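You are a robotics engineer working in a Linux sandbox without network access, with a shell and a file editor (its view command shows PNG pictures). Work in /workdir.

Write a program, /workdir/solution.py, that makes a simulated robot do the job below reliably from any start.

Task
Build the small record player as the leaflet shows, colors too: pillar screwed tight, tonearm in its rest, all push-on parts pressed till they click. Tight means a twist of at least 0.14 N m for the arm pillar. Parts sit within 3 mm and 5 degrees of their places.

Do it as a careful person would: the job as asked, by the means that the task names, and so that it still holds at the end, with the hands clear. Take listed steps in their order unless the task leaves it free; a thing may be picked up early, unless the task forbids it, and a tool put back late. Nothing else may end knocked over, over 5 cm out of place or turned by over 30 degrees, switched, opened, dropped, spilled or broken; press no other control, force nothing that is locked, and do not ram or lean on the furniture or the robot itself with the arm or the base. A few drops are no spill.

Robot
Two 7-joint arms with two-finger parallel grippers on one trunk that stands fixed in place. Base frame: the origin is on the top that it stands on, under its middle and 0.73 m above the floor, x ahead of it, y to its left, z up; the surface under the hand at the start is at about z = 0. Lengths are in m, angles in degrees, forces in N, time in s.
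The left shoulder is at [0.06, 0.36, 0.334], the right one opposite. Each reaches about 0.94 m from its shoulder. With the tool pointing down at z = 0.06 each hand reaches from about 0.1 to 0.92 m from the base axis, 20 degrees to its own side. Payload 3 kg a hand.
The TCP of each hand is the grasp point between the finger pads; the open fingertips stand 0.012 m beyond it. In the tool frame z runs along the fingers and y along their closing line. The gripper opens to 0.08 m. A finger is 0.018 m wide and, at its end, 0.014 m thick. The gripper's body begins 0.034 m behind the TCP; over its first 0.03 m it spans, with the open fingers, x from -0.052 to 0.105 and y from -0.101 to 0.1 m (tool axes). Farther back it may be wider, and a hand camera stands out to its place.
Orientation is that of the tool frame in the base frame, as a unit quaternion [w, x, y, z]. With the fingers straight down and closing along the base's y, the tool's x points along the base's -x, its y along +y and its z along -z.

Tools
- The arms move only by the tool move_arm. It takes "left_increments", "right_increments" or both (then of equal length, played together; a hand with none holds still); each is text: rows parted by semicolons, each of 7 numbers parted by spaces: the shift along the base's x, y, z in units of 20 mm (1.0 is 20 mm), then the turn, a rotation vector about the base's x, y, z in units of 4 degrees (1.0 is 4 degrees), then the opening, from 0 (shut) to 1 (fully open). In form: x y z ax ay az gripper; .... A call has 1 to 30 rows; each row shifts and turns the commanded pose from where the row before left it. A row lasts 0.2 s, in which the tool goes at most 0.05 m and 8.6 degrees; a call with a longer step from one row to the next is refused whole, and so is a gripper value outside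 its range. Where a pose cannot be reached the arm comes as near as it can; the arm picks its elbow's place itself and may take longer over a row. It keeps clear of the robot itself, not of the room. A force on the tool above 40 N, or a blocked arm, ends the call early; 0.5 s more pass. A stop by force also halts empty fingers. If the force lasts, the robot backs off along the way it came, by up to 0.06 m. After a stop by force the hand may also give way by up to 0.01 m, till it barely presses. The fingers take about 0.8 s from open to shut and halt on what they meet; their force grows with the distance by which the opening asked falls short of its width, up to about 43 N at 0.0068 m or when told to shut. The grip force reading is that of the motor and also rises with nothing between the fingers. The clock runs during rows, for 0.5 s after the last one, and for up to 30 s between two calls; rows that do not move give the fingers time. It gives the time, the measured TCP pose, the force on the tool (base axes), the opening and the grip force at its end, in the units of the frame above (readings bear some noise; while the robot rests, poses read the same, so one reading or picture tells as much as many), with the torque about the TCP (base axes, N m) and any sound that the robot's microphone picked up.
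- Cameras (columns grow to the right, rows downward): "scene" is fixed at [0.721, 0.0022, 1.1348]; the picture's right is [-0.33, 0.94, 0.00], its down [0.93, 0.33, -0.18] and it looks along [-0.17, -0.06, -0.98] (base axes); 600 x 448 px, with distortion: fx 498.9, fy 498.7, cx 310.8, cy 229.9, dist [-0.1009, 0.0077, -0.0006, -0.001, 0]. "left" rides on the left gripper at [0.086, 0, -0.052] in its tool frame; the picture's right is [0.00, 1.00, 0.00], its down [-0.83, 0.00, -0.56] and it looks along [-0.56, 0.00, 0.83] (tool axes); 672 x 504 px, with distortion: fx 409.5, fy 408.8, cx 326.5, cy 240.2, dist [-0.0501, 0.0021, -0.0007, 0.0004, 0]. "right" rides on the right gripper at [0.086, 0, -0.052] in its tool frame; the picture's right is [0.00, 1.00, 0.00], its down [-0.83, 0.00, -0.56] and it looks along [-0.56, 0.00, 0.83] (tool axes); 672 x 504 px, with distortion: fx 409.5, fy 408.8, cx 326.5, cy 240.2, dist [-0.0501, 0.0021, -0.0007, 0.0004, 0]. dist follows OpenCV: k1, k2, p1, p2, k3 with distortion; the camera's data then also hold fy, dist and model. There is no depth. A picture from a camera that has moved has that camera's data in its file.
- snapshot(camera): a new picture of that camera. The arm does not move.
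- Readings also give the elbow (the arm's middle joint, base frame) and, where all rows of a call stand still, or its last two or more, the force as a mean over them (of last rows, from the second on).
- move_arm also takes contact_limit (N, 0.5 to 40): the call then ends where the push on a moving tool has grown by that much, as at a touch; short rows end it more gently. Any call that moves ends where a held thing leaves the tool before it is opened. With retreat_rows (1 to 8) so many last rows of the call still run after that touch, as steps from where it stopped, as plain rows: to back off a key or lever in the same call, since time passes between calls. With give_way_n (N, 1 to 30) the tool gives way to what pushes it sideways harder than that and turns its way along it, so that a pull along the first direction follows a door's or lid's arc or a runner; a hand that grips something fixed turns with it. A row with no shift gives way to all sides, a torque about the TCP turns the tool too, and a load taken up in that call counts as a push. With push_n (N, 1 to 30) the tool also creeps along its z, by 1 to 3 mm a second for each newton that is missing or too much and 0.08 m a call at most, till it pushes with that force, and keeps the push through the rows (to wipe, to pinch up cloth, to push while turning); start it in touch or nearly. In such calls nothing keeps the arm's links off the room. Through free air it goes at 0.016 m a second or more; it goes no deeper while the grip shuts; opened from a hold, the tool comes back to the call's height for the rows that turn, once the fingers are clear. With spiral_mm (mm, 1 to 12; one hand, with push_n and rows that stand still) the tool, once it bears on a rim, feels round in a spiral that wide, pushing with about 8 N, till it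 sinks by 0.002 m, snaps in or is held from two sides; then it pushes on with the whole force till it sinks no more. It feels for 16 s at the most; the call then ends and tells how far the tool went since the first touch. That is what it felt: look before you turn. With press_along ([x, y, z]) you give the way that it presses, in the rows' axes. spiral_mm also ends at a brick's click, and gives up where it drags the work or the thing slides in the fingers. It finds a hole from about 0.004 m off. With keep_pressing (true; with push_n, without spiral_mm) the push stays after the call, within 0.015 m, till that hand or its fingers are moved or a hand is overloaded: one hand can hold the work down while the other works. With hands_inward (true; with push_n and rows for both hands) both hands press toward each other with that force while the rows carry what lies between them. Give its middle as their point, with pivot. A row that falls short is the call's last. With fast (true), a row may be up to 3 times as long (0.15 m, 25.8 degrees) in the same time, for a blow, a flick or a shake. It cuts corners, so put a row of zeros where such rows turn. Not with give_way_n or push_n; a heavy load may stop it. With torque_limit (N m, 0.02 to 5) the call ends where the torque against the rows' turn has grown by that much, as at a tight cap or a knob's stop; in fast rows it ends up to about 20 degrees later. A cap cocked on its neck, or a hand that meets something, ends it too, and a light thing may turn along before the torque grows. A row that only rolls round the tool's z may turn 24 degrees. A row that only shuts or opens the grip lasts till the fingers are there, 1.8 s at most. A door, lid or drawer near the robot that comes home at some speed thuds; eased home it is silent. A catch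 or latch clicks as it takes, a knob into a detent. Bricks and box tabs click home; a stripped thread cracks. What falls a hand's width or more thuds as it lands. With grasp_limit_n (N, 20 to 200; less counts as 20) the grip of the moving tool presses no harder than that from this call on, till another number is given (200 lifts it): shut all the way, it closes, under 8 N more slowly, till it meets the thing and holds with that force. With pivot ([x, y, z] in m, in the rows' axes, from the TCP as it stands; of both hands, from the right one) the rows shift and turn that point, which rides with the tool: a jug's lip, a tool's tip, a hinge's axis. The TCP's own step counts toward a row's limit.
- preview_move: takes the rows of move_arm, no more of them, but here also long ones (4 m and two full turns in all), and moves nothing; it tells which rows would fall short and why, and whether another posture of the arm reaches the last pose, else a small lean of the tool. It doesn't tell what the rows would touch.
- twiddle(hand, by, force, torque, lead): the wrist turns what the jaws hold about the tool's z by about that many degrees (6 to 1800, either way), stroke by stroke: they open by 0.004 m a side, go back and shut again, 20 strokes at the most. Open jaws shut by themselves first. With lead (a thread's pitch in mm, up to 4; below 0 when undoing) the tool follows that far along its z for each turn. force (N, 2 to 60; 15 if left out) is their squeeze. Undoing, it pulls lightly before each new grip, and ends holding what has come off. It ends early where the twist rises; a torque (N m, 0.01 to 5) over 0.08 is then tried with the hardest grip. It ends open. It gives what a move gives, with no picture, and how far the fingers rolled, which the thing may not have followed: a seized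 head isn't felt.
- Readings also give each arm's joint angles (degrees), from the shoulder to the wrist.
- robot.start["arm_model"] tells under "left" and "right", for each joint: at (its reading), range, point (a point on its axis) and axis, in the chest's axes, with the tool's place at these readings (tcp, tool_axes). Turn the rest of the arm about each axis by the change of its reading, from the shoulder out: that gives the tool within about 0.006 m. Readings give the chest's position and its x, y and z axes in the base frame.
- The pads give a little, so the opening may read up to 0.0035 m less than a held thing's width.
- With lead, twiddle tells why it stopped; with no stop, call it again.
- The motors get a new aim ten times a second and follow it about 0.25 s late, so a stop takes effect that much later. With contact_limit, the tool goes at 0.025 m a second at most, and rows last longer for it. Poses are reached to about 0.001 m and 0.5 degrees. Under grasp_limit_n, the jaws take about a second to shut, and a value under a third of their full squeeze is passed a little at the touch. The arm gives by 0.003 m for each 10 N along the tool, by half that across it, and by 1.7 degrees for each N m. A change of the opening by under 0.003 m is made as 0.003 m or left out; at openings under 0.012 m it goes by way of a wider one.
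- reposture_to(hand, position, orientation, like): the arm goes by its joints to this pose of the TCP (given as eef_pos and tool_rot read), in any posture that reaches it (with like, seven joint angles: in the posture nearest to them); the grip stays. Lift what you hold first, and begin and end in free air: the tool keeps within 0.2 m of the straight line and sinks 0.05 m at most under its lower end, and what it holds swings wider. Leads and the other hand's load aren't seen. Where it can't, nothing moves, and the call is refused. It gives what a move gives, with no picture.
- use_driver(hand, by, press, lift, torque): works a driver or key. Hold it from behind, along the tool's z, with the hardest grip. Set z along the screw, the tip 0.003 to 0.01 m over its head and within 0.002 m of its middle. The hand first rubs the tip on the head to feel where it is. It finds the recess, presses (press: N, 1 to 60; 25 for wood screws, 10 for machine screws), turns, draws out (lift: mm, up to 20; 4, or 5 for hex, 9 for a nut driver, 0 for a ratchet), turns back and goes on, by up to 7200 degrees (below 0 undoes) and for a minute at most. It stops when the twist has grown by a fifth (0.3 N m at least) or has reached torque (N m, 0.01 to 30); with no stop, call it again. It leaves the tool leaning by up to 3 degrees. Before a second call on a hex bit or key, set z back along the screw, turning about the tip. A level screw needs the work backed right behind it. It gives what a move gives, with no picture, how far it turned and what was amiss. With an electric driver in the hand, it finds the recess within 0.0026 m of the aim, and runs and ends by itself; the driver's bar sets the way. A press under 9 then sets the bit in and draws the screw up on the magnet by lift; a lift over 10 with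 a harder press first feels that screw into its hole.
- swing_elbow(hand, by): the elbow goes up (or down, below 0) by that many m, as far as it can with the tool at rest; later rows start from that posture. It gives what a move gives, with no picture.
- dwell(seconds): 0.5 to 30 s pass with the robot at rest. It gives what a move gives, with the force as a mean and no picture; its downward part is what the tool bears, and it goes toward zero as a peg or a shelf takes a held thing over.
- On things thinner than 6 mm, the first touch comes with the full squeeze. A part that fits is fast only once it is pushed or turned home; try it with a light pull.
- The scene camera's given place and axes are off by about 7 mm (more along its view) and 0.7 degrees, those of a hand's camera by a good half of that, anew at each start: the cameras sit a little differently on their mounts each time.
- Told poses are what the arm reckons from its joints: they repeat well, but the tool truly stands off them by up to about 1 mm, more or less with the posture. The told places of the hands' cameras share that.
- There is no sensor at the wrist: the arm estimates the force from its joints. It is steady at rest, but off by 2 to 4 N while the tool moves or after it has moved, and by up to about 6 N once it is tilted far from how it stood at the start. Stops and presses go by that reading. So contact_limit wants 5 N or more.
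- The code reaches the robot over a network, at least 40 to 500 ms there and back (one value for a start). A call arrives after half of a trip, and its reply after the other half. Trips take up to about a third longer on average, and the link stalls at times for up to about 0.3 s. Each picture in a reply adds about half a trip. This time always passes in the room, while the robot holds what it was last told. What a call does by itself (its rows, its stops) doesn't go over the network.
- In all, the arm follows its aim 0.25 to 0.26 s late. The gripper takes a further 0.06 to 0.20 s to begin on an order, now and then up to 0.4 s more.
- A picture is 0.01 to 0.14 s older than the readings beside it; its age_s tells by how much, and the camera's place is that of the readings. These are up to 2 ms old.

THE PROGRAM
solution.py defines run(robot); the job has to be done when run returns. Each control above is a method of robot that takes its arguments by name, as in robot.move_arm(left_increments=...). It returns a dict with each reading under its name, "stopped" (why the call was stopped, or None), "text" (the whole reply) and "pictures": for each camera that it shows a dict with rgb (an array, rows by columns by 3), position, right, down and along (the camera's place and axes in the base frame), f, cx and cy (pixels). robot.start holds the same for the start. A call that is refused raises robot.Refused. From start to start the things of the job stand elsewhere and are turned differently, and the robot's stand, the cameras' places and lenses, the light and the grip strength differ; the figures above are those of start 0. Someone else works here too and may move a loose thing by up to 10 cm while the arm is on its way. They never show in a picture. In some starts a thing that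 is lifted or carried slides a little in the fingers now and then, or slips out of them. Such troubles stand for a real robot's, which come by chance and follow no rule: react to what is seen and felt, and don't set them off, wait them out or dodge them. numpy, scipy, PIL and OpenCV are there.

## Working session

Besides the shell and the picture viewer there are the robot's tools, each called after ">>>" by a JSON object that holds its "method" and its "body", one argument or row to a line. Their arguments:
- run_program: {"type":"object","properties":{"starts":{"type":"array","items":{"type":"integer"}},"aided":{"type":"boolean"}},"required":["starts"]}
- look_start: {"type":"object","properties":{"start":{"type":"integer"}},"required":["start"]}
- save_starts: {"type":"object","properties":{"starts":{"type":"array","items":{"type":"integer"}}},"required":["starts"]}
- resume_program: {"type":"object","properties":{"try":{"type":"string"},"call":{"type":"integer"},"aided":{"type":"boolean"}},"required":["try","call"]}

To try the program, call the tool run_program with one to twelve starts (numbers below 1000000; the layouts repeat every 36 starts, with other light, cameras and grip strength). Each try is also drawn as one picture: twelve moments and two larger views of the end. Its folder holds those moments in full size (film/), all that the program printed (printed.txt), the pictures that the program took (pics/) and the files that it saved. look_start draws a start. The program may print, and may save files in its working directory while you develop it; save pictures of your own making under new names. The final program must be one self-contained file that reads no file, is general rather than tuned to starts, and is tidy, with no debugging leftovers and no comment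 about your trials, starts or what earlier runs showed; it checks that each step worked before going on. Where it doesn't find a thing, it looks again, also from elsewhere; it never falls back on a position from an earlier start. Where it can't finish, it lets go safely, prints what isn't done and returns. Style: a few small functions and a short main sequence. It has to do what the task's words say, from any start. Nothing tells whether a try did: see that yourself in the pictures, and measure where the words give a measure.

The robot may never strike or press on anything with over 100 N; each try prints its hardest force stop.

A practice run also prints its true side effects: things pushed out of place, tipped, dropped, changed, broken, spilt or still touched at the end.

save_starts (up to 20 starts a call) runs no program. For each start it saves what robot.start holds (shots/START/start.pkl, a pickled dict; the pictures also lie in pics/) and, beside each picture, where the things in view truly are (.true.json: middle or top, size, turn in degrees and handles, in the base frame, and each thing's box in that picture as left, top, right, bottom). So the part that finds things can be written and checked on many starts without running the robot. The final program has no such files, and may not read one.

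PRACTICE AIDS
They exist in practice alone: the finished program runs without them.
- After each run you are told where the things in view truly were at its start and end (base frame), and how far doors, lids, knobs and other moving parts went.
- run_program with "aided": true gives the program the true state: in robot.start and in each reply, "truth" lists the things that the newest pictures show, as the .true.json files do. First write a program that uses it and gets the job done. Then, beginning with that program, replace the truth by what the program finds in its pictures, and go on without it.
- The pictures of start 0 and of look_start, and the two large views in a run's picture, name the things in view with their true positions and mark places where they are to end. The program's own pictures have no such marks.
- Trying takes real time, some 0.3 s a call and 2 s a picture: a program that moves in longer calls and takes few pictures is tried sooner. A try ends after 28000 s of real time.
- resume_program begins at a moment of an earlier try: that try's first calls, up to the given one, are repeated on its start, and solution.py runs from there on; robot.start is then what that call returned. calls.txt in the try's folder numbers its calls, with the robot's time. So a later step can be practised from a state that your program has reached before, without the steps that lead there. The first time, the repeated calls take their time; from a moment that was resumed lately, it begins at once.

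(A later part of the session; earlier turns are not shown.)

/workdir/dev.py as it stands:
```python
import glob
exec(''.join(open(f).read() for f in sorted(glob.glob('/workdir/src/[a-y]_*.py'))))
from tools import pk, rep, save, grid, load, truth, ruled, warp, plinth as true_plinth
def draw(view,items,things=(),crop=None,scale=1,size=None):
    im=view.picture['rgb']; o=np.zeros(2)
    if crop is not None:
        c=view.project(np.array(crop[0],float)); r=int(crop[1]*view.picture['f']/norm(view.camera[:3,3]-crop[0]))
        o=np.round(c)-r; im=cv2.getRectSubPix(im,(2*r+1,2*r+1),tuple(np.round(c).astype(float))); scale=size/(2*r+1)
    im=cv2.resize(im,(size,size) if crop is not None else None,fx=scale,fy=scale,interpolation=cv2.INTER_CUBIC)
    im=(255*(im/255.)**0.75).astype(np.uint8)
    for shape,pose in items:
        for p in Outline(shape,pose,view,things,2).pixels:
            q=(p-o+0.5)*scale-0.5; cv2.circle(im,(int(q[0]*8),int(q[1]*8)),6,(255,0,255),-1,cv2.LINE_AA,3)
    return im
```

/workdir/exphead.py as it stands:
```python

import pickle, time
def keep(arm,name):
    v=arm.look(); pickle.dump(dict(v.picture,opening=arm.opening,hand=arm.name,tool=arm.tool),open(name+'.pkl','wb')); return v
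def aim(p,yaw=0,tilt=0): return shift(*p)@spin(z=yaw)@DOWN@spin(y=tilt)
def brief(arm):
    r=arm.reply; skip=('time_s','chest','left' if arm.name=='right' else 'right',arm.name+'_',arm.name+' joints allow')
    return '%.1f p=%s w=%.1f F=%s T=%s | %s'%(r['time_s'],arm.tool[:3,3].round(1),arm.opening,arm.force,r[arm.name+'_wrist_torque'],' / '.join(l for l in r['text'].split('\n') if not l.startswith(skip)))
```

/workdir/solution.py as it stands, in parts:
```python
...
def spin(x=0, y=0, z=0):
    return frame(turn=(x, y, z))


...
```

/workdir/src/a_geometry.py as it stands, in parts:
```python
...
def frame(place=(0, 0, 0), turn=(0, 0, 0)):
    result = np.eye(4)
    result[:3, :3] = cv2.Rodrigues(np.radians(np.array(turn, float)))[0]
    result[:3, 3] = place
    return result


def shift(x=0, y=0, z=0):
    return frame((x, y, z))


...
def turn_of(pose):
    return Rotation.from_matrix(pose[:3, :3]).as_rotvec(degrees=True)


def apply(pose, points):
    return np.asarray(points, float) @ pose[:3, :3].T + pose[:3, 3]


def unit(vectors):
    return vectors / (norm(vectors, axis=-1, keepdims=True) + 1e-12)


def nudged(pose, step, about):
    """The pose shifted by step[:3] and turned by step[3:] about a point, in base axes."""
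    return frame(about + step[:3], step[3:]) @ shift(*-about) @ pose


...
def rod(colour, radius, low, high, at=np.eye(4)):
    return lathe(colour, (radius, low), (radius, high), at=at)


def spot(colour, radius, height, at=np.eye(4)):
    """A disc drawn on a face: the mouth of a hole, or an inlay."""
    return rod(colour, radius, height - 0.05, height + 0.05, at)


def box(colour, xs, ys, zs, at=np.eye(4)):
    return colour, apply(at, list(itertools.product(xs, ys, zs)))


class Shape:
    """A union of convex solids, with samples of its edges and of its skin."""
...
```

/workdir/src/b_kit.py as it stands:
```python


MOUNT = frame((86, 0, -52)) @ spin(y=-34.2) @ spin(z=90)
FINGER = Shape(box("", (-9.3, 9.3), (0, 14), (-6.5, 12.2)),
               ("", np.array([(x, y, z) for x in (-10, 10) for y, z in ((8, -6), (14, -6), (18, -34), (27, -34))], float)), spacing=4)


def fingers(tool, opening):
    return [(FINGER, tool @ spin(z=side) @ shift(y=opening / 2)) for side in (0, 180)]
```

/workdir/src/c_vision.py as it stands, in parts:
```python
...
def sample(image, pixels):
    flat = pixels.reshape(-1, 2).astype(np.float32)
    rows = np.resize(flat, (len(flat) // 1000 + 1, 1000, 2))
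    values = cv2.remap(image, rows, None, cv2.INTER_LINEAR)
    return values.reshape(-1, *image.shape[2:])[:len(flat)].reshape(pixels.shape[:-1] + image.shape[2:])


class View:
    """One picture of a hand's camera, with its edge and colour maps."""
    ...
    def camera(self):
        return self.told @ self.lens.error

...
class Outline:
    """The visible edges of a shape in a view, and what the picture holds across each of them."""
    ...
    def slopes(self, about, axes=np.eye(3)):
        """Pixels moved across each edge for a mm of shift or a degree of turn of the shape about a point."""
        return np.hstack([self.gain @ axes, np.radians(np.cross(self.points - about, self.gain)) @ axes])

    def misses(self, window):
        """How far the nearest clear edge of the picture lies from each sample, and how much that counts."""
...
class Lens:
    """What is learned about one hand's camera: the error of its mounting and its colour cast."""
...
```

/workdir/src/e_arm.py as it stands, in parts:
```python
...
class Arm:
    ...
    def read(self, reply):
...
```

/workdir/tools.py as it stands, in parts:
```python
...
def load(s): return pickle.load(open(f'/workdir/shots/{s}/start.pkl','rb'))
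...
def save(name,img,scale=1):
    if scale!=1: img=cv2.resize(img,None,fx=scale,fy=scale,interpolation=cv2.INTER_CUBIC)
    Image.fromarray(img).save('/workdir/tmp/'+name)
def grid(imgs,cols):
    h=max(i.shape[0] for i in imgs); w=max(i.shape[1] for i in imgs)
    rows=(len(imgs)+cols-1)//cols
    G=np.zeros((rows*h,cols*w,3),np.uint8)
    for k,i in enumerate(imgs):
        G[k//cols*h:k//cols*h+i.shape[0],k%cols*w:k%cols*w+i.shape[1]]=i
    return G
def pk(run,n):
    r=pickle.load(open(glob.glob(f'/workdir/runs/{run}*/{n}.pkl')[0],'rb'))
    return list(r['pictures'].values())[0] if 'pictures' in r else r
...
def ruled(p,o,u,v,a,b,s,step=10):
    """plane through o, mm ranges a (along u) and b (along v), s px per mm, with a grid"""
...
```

```bash
cd /workdir; sed -i 's/frame((86, 0, -52))/frame((86.4, 0, -52))/' src/b_kit.py
cat > cal1.py <<'E'
from dev import *
np.set_printoptions(suppress=True,precision=2,linewidth=170)
lens={'left':Lens(),'right':Lens()}
P=[pk('007','c%02d'%i) for i in range(30)]
V=[View(p,lens[p['hand']],p['opening']) for p in P]
told0=[v.told.copy() for v in V]
# features: shape at origin, position relative to plinth top centre, free dims
FE={'spindle':(Shape(rod('',4,-62,0),spacing=1.5),[0,-72.5,62]),'motor':(Shape(rod('',2.5,-13,0),spacing=1),[-53.5,-102,13]),'idler':(Shape(rod('',3,-16,0),spacing=1),[-61,-73,16]),
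'stud':(Shape(rod('',4,-12,0),spacing=1),[-55,55,12]),'speed':(Shape(rod('',3,-14,0),spacing=1),[54,96,14]),'vol':(Shape(rod('',3,-14,0),spacing=1),[54,142,14]),
'hole':(Shape(spot('',5.3,0),spacing=1),[20.5,55,0]),'big':(Shape(spot('',18.5,0),spacing=1.5),[-40,125,0]),'slab':(Shape(box('',(-100,100),(-170,170),(-12,0)),spacing=5),[0,0,0])}
pos={k:np.array(v[1],float) for k,v in FE.items()}; names=list(FE)
base=shift(466,-50,45.5)
nuis=np.zeros((len(V),6))
for it,win in enumerate([12,8,5,3,2,1.5,1,1,1]):
    N=6+12+3*len(names)+6*len(V); H=np.zeros((N,N)); g=np.zeros(N); rad={k:[] for k in names}; res=[]
    for i,v in enumerate(V):
        things=[(FE[k][0],base@shift(*pos[k])) for k in ('slab','spindle')]
        for j,k in enumerate(names):
            if win>4 and k not in('slab','big','hole'): continue
            o=Outline(FE[k][0],base@shift(*pos[k]),v,things,int(win*2.5)+1)
            if len(o.points)==0: continue
            m,w=o.misses(win)
            if k=='slab': w=w*(apply(inv(base),o.points)[:,2]>-0.1)*0.4
            elif k not in('hole','big'): w=w*(apply(inv(base),o.points)[:,2]>1)
            J=np.zeros((len(m),N)); J[:,:6]=o.slopes(base[:3,3])
            a=6+6*(v.lens is lens['right']); J[:,a:a+6]=-o.slopes(v.camera[:3,3],v.camera[:3,:3])
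            if k!='slab' and win<4: J[:,18+3*j:21+3*j]=o.gain
            b=18+3*len(names)+6*i; J[:,b:b+6]=-o.slopes(v.tool[:3,3])
            H+=J.T@(J*w[:,None])*4; g+=J.T@(w*m)*4; res.append((m*m*w).sum()); 
            out=apply(inv(base),o.points)-pos[k]; out[:,2]=0; s=(unit(out)*o.gain).sum(1); rad[k].append(((s*m*w).sum(),(s*s*w).sum()))
    sig=np.r_[10,10,10,.01,.01,1,[3,3,3,.5,.5,.5]*2,[3]*3*len(names),[.4,.4,.4,.05,.05,.05]*len(V)]
    cur=np.zeros(N); cur[-6*len(V):]=nuis.ravel()
    d=np.linalg.solve(H+np.diag(1/sig**2),g-cur/sig**2)
    base=nudged(base,d[:6],base[:3,3])
    for a,h in ((6,'left'),(12,'right')): lens[h].error=lens[h].error@frame(d[a:a+3],d[a+3:a+6])
    for j,k in enumerate(names): pos[k]+=d[18+3*j:21+3*j]
    nuis+=d[-6*len(V):].reshape(-1,6)
    for i,v in enumerate(V): v.told=nudged(told0[i],nuis[i],v.tool[:3,3])
print(base[:3,3],turn_of(base))
for h in lens: print(h,lens[h].error[:3,3],turn_of(lens[h].error))
for k in names: r=np.sum(rad[k],0); print(k,pos[k],'dr %.2f'%(r[0]/r[1]))
print('nuis std',nuis.std(0))
for i,v in enumerate(V):
    print(i,nuis[i],'| read-cam',(P[i]['tool']-v.tool)[:3,3],turn_of(P[i]['tool']@inv(v.tool)))
import pickle; pickle.dump((lens['left'].error,lens['right'].error),open('tmp/lens0.pkl','wb'))
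items=[(FE[k][0],base@shift(*pos[k])) for k in names]
save('a.png',grid([draw(V[i],items,items[-1:],crop=(apply(base,pos[k]-[0,0,5]),14),size=250) for i in (7,13,25) for k in('motor','idler','stud','hole','spindle')]+[draw(V[i],items,items[-1:],crop=(apply(base,pos[k]-[0,0,5]),14 if k!='big' else 30),size=250) for i,k in ((4,'speed'),(5,'vol'),(6,'speed'),(20,'vol'),(4,'big'))],5))
E
time python3 cal1.py
```

```text
[465.99 -50.09  45.49] [-0.04 -0.03  0.01]
left [ 1.38 -0.36  1.16] [ 0.15 -0.1   0.05]
right [-2.19 -0.64  5.  ] [ 0.12 -0.54 -0.38]
spindle [  0.05 -72.09  60.69] dr -0.12
motor [ -54.05 -100.64   12.94] dr -0.07
idler [-61.57 -72.13  14.73] dr -0.05
stud [-55.13  55.89  10.78] dr -0.03
speed [54.91 96.8  11.89] dr -0.06
vol [ 55.01 142.9   11.96] dr -0.03Traceback (most recent call last):
  File "/workdir/cal1.py", line 41, in <module>
    for k in names: r=np.sum(rad[k],0); print(k,pos[k],'dr %.2f'%(r[0]/r[1]))
                                                                  ~^^^
IndexError: invalid index to scalar variable.

real	0m3.966s
user	0m6.185s
sys	0m0.300s
```

View /workdir/tmp/a.png

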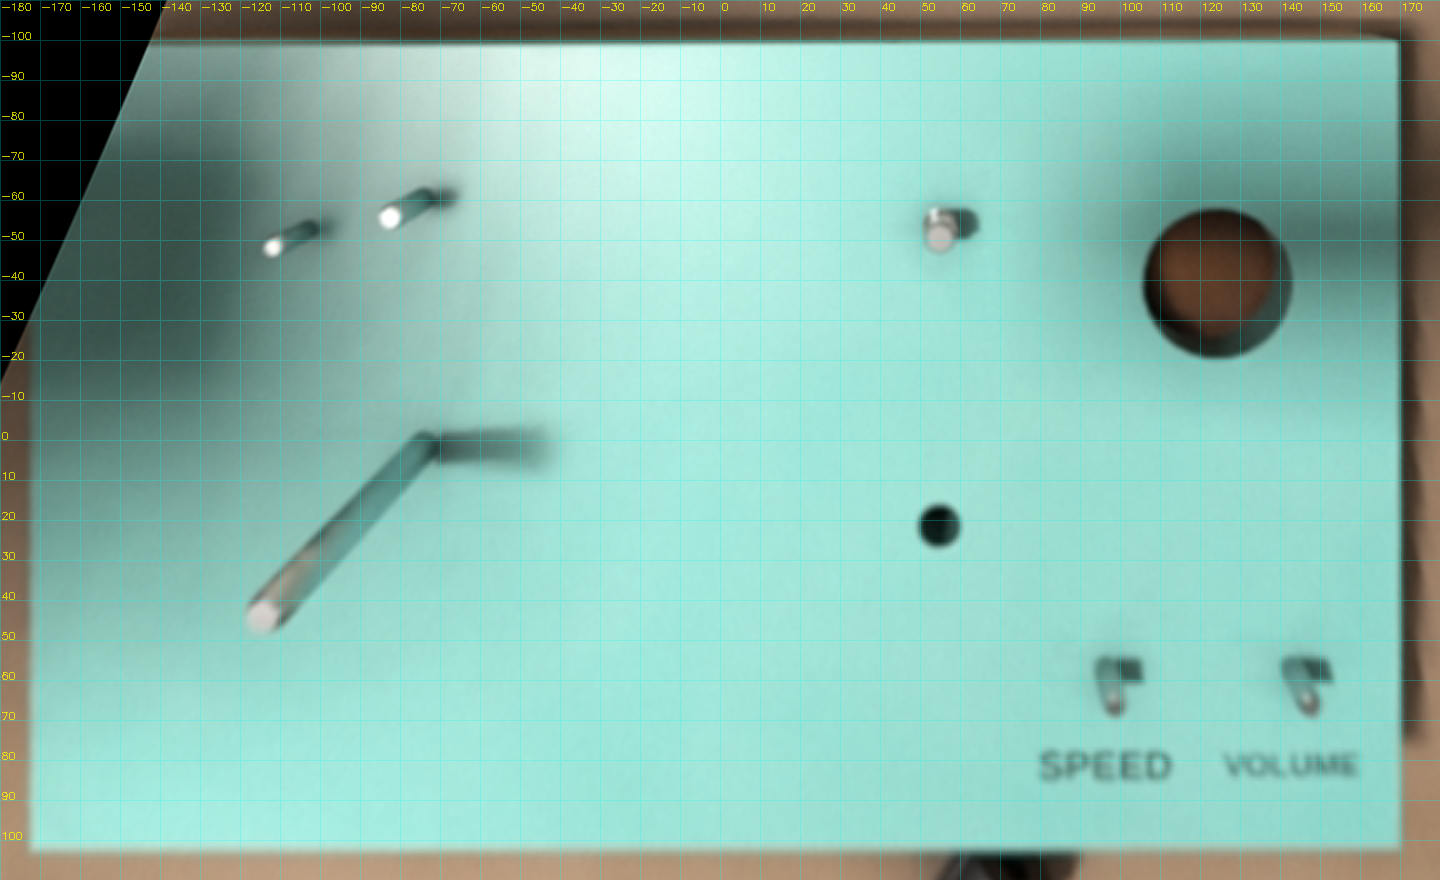

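```bash
cd /workdir; rm -f tmp/*.png; python3 - <<'E'
s=open('cal1.py').read()
s=s.replace("    cur=np.zeros(N);","    for k in('hole','big'): sig[18+3*names.index(k)+2]=1e-5\n    cur=np.zeros(N);")
s=s.replace("[12,8,5,3,2,1.5,1,1,1]","[12,8,5,3,2,1.5,1,1,1,1,1]")
open('cal1.py','w').write(s)
E
python3 cal1.py
```

```text
[465.99 -50.03  45.6 ] [-0.05 -0.02  0.02]
left [ 1.42 -0.37  1.11] [ 0.13 -0.11  0.04]
right [-2.22 -0.6   4.97] [ 0.11 -0.54 -0.4 ]
spindle [  0.06 -72.18  60.62] dr -0.12
motor [ -54.07 -100.69   12.88] dr -0.07
idler [-61.6  -72.2   14.55] dr -0.04
stud [-55.08  55.9   10.78] dr -0.05
speed [55.   96.88 11.78] dr -0.04
vol [ 55.   142.91  11.91] dr -0.03
hole [19.95 55.9  -0.  ] dr -0.06
big [-40.07 124.99  -0.  ] dr -0.02
slab [0. 0. 0.] dr 0.01
nuis std [0.22 0.42 0.19 0.02 0.02 0.03]
0 [ 0.48  0.23  0.3   0.02 -0.01  0.01] | read-cam [0.12 0.55 0.04] [-0.01  0.09 -0.04]
1 [ 0.    0.16 -0.25  0.01 -0.02 -0.01] | read-cam [-0.15  0.61 -0.1 ] [ 0.06  0.03 -0.06]
2 [ 0.07  0.26 -0.33  0.02 -0.02 -0.03] | read-cam [ 0.15  0.98 -0.05] [-0.04  0.09 -0.08]
3 [-0.1   0.3   0.04  0.02 -0.   -0.05] | read-cam [ 0.18  0.36 -0.02] [ 0.06  0.   -0.1 ]
4 [ 0.05  0.78  0.1  -0.01  0.03 -0.01] | read-cam [0.11 0.71 0.31] [-0.12  0.08 -0.03]
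5 [-0.03  0.47  0.26  0.04  0.03  0.03] | read-cam [-0.06  0.61  0.14] [0.07 0.09 0.01]
6 [ 0.09  0.61 -0.03 -0.03 -0.04  0.06] | read-cam [-0.01  0.7   0.02] [ 0.    0.13 -0.06]
7 [ 0.31  0.11  0.03 -0.    0.01  0.03] | read-cam [-0.03  0.25 -0.05] [-0.01  0.13 -0.09]
8 [-0.11  0.54  0.1  -0.01  0.   -0.04] | read-cam [-0.17  0.75  0.05] [ 0.01  0.05 -0.15]
9 [ 0.08  0.41  0.22 -0.01  0.   -0.06] | read-cam [0.17 0.5  0.04] [-0.08  0.   -0.11]
10 [-0.27  0.33  0.01  0.02 -0.01 -0.03] | read-cam [0.1  0.77 0.16] [ 0.02  0.01 -0.05]
11 [ 0.    0.49  0.05 -0.03 -0.01  0.03] | read-cam [-0.25  0.74 -0.13] [-0.09  0.03 -0.  ]
12 [ 0.52  0.33 -0.11  0.    0.    0.03] | read-cam [ 0.3   0.52 -0.16] [-0.05  0.11 -0.05]
13 [ 0.26  0.3  -0.32 -0.02  0.    0.02] | read-cam [-0.01  0.47 -0.15] [-0.02  0.07 -0.03]
14 [-0.02  0.39 -0.16  0.04  0.02 -0.  ] | read-cam [ 0.07  0.76 -0.16] [ 0.01  0.16 -0.06]
15 [ 0.14 -0.5   0.04 -0.01 -0.02  0.01] | read-cam [-0.46 -0.11  0.16] [-0.07  0.07 -0.04]
16 [ 0.13 -0.4  -0.29 -0.01 -0.02  0.  ] | read-cam [-0.45 -0.32 -0.14] [-0.1  -0.01 -0.01]
17 [-0.32 -0.19  0.   -0.01  0.01  0.02] | read-cam [-0.72  0.11  0.22] [-0.08  0.02 -0.1 ]
18 [-0.17 -0.76  0.29  0.01  0.03  0.02] | read-cam [-0.33  0.01  0.17] [ 0.04  0.02 -0.03]
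19 [-0.35 -0.41 -0.25 -0.03 -0.02  0.01] | read-cam [-0.61 -0.   -0.01] [-0.1   0.11 -0.14]
20 [-0.12 -0.33  0.05 -0.03  0.04 -0.03] | read-cam [-0.57 -0.16 -0.07] [ 0.07  0.05 -0.2 ]
21 [ 0.35 -0.35  0.22 -0.01 -0.04  0.01] | read-cam [-0.27 -0.26  0.35] [-0.02  0.08 -0.14]
22 [ 0.14 -0.42  0.01 -0.   -0.01  0.01] | read-cam [-0.64 -0.3   0.06] [-0.05  0.06 -0.1 ]
23 [-0.1  -0.05  0.02 -0.01 -0.03  0.05] | read-cam [-0.52  0.05 -0.09] [-0.06  0.11 -0.03]
24 [-0.14 -0.25  0.12 -0.    0.    0.03] | read-cam [-0.47  0.37  0.25] [-0.04  0.02 -0.03]
25 [-0.36 -0.39  0.26 -0.03  0.01 -0.03] | read-cam [-0.55  0.04  0.19] [ 0.06  0.03 -0.11]
26 [-0.1  -0.64 -0.03 -0.03 -0.03 -0.07] | read-cam [-0.41 -0.14 -0.3 ] [-0.02  0.04 -0.07]
27 [-0.02 -0.49  0.14 -0.    0.   -0.02] | read-cam [-0.93 -0.08  0.05] [-0.03  0.05 -0.22]
28 [-0.12 -0.19 -0.21 -0.02  0.01  0.01] | read-cam [-0.46  0.12 -0.11] [-0.01  0.15 -0.14]
29 [-0.28 -0.33 -0.26  0.02  0.01 -0.02] | read-cam [-0.86  0.18 -0.26] [ 0.02  0.1  -0.06]
```

View /workdir/tmp/a.png

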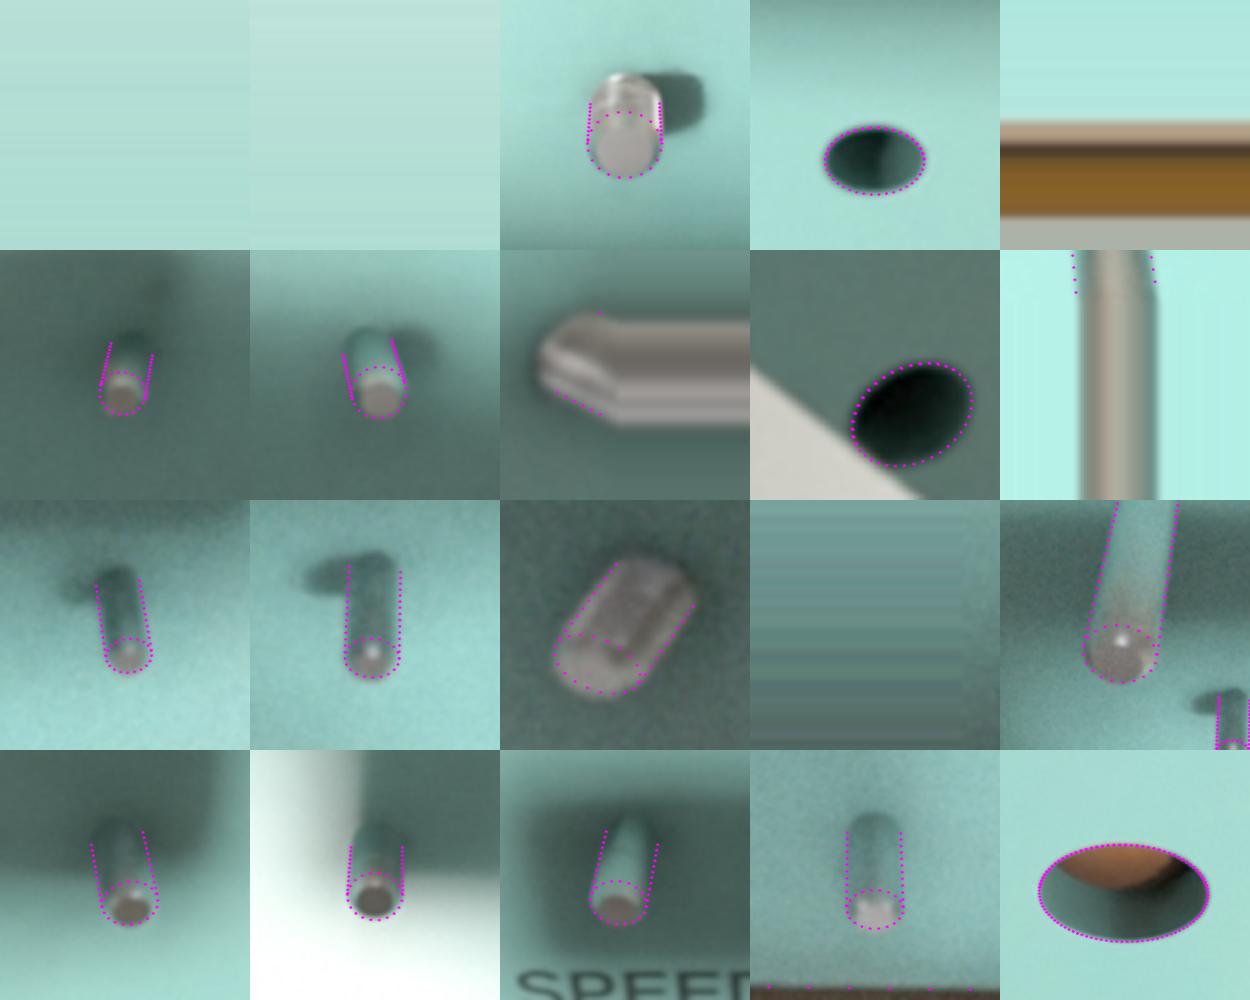

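```bash
cd /workdir; rm -f tmp/*.png
cat >> src/c_vision.py <<'E'


def refine(shape, pose, views, things, loose, windows=(3, 2, 1.3, 1, 1)):
    """The pose that lays the shape's edges on those of the pictures; loose is how far it may be off, per axis."""
    total, about = np.zeros(6), apply(pose, shape.middle)
    for window in windows:
        system, pull = np.diag(1 / np.square(loose)), -total / np.square(loose)
        for view in views:
            outline = Outline(shape, pose, view, things, int(2.5 * window) + 1)
            (miss, weight), slopes = outline.misses(window), outline.slopes(about + total[:3])
            system, pull = system + 4 * slopes.T @ (slopes * weight[:, None]), pull + 4 * slopes.T @ (weight * miss)
        step = np.linalg.solve(system, pull)
        pose, total = nudged(pose, step, about + total[:3]), total + step
    return pose
E
python3 - <<'E'
s=open('src/c_vision.py').read()
s=s.replace("    rows = np.resize(flat, (len(flat) // 1000 + 1, 1000, 2))\n","    rows = np.vstack([flat, np.zeros((1000 - len(flat) % 1000, 2), np.float32)]).reshape(-1, 1000, 2)\n")
open('src/c_vision.py','w').write(s)
E
cat > meas.py <<'E'
from dev import *
import pickle
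np.set_printoptions(suppress=True,precision=2,linewidth=170)
lens={'left':Lens(),'right':Lens()}
lens['left'].error,lens['right'].error=pickle.load(open('tmp/lens0.pkl','rb'))
def views(n,h): return [View(pk('006','%s_%d'%(n,j)),lens[h],80) for j in range(3)]
def rl(v,T,axes,a,b,s,step=5):
    c=v.camera; p=dict(v.picture,position=c[:3,3]/1000,right=c[:3,0],down=c[:3,1],along=c[:3,2])
    im=ruled(p,T[:3,3]/1000,T[:3,axes[0]],T[:3,axes[1]],a,b,s,step)
    return (255*(im/255.)**0.7).astype(np.uint8)
def facing(v,T):
    e=apply(inv(T),v.camera[:3,3]); return T@spin(z=np.degrees(np.arctan2(e[1],e[0])))
E
cat > m1.py <<'E'
from meas import *
I=[]
for n,h,sh,T in [('idler_wheel_0','right',Shape(rod('',21,0,8),rod('',16,0,9),spot('',3.3,9)),shift(608,-340,9)),
 ('bearing_bush_1','right',Shape(rod('',11,0,22),spot('',4.3,22)),shift(609,-425,9)),
 ('record_weight_3','right',Shape(rod('',23,0,18),spot('',4.3,18)),shift(652,-255,9)),
 ('counterweight_5','left',Shape(rod('',9.3,0,13),spot('',3.3,13)),shift(635,340,9)),
 ('pivot_cap_10','left',Shape(rod('',8,0,13)),shift(547,237,9)),
 ('ribbed_knob_12','left',Shape(rod('',11.7,0,20)),shift(591,177,9)),
 ('player_platter_2','right',Shape(rod('',88.5,0,22),spot('',85,22),rod('',17,22,44),spot('',4.3,44)),shift(389,-347,9)),
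 ('motor_pulley_7','right',Shape(rod('',7,0,18),spot('',2.8,0)),shift(646,-398,16)@spin(z=-54)@spin(y=90)@shift(z=-9)),
 ('arm_pillar_8','left',Shape(rod('',13.3,0,32),rod('',3,32,55),spot('',4.3,0)),shift(613,11,22)@spin(z=-33)@spin(y=90)@shift(z=-27.5)),
 ('speaker_unit_6','left',Shape(rod('',18,0,12),rod('',25,12,26),spot('',23,26)),shift(416,357,20)@spin(z=75)@spin(y=35)@shift(z=-13)),
 ]:
    V=views(n,h)
    T2=refine(sh,T,V,[],[3,3,3]+([.01]*3 if T[2,2]>.99 else [10]*3),(12,8,6,4,3,2,1,1))
    print(n,apply(T2,sh.middle),T2[:3,2],T2[2,3].round(2))
    I+=[draw(v,[(sh,T2)],crop=(apply(T2,sh.middle),sh.reach*1.15),size=300) for v in V]
save('a.png',grid(I,6))
E
python3 m1.py
```

```text
idler_wheel_0 [ 608.31 -339.23   13.92] [-0.  0.  1.] 9.39
bearing_bush_1 [ 609.41 -424.08   19.95] [-0.  0.  1.] 8.93
record_weight_3 [ 652.23 -254.16   17.92] [ 0. -0.  1.] 8.9
counterweight_5 [634.9  339.04  15.72] [ 0. -0.  1.] 9.2
pivot_cap_10 [546.09 236.34  15.35] [ 0. -0.  1.] 8.85
ribbed_knob_12 [590.95 176.38  19.03] [ 0. -0.  1.] 9.03
player_platter_2 [ 389.25 -346.53   31.25] [ 0. -0.  1.] 9.23
motor_pulley_7 [ 646.08 -397.41   16.13] [ 0.58 -0.82  0.01] 16.02
arm_pillar_8 [613.27  10.59  23.47] [ 0.85 -0.53  0.01] 23.14
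speaker_unit_6 [416.17 355.27  19.95] [0.01 0.59 0.81] 9.43
```

View /workdir/tmp/a.png

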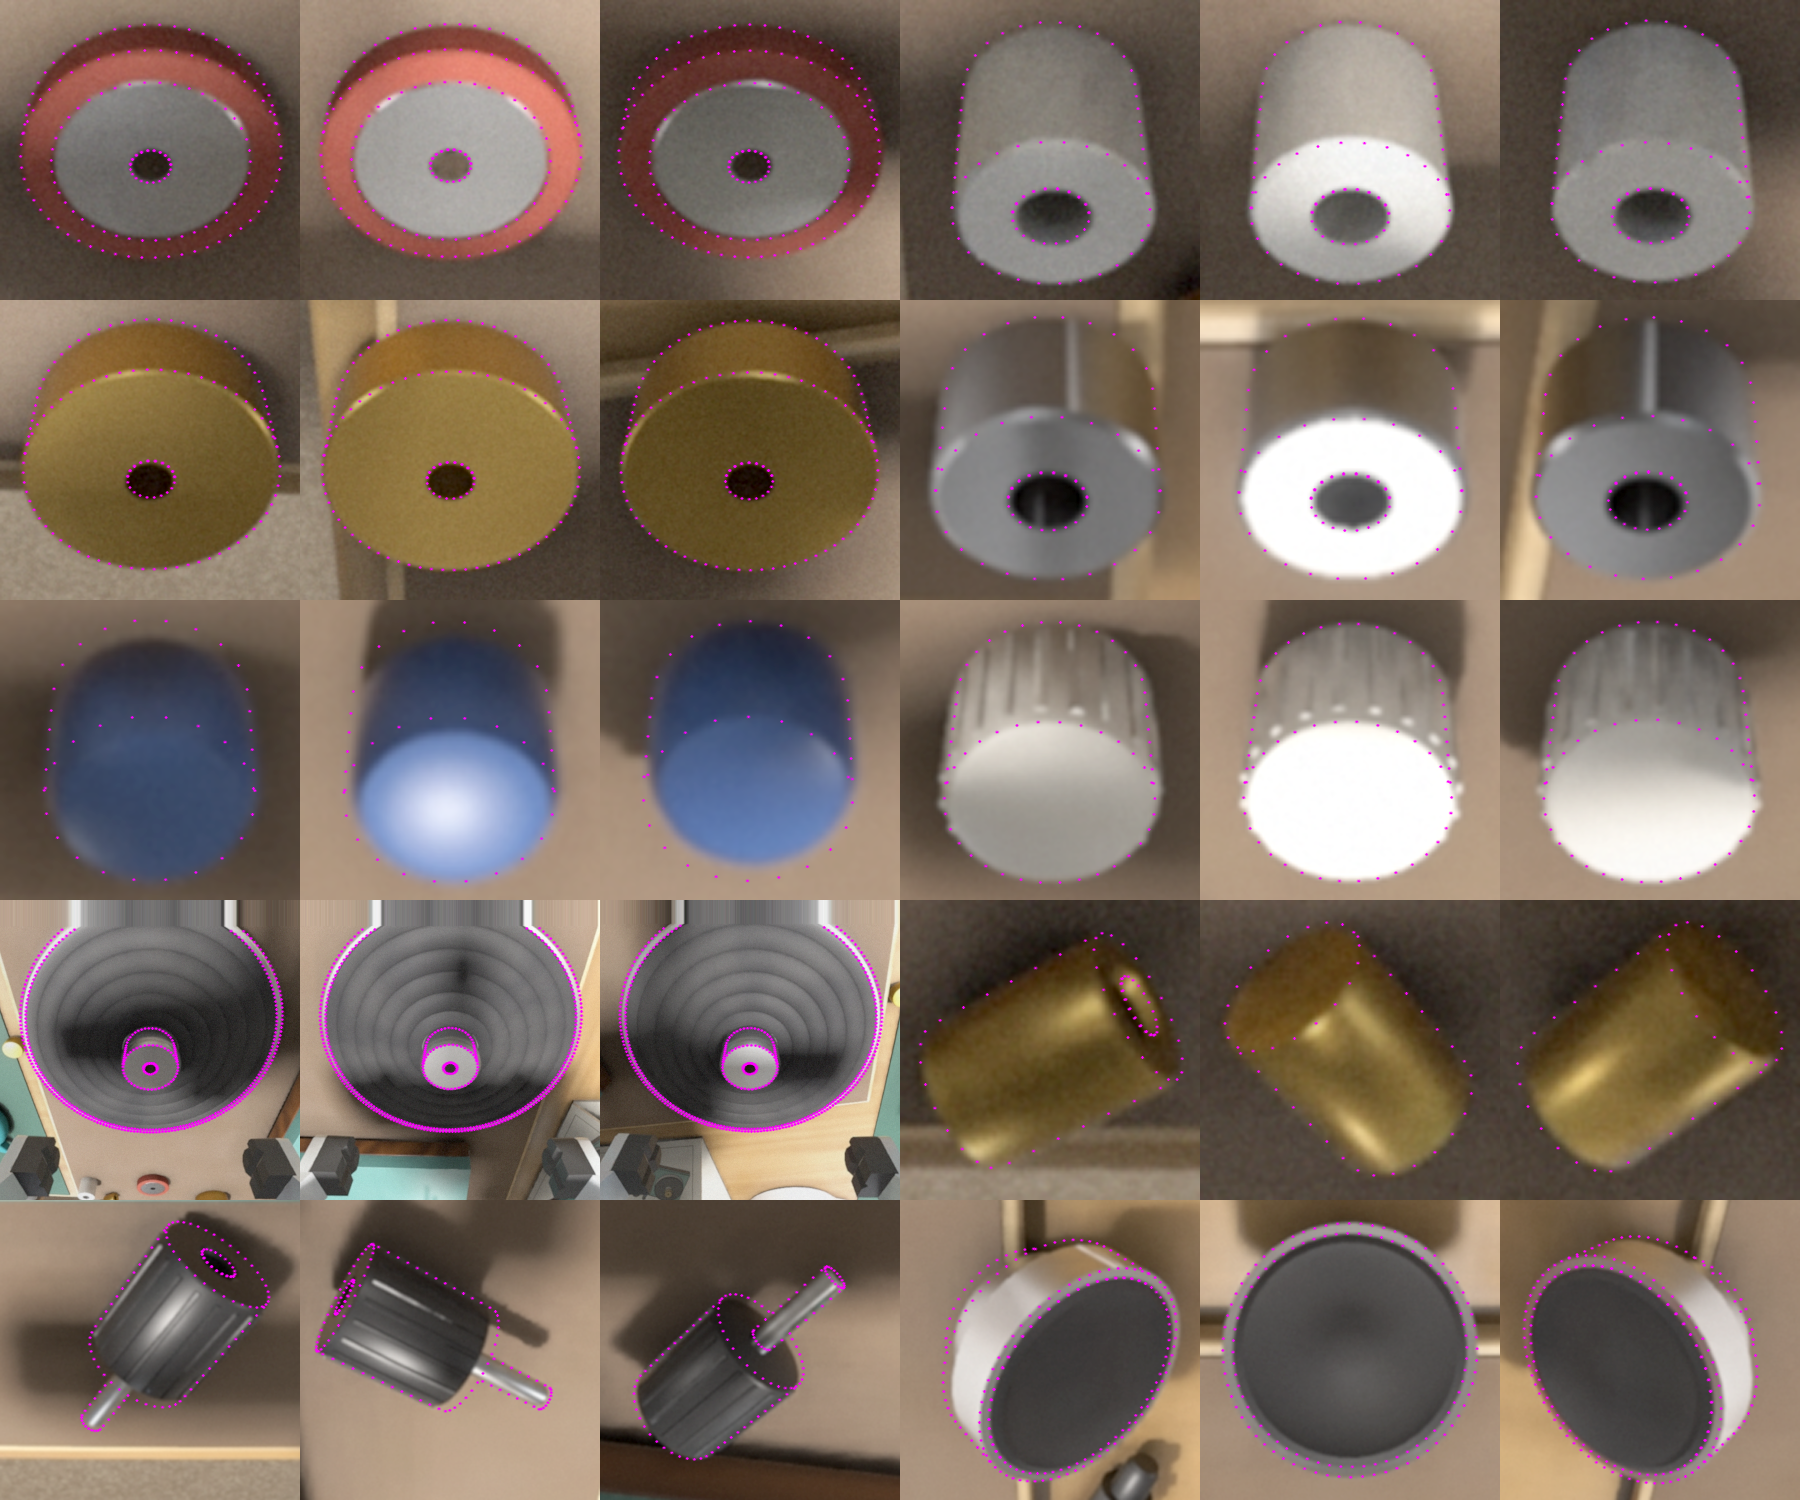

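```bash
cd /workdir; rm -f tmp/*.png; cat > m1.py <<'E'
from meas import *
V=views('arm_rest_9','left'); T=shift(489,370,7.5)@spin(z=-22)@spin(y=90)@shift(z=-28)@spin(z=90)
I=[rl(v,facing(v,T),(2,1),(-5,61),(-15,15),9) for v in V]
V=views('kit_tonearm_4','left'); 
v=View(pk('005','v10'),lens['left'],80); T=shift(416.17,355.27,19.95)@spin(z=89)@spin(y=36)@shift(z=-13)
I2=[rl(v,facing(v,T),(1,2),(-30,30),(-10,45),7)]
v=View(pk('006','hand_0'),lens['right'],80); I2+=[rl(v,facing(v,T),(1,2),(-30,30),(-10,45),7)]
v=View(pk('005','v10'),lens['left'],80); T=shift(576,366,15)
I2+=[rl(v,facing(v,T@spin(x=-12)),(1,2),(-35,35),(-25,30),7)]
J=[rl(V[1],shift(397,172,z),(0,1),(-90,90),(-16,20),9.5) for z in (19,)]+[rl(V[1],shift(397,172,0),(0,2),(-90,90),(0,42),9.5)]
R=[np.hstack(I),np.hstack(I2)]+J; w=max(r.shape[1] for r in R)
save('a.png',np.vstack([np.pad(r,((0,4),(0,w-r.shape[1]),(0,0))) for r in R]))
E
python3 m1.py
```

```text
(no output)
```

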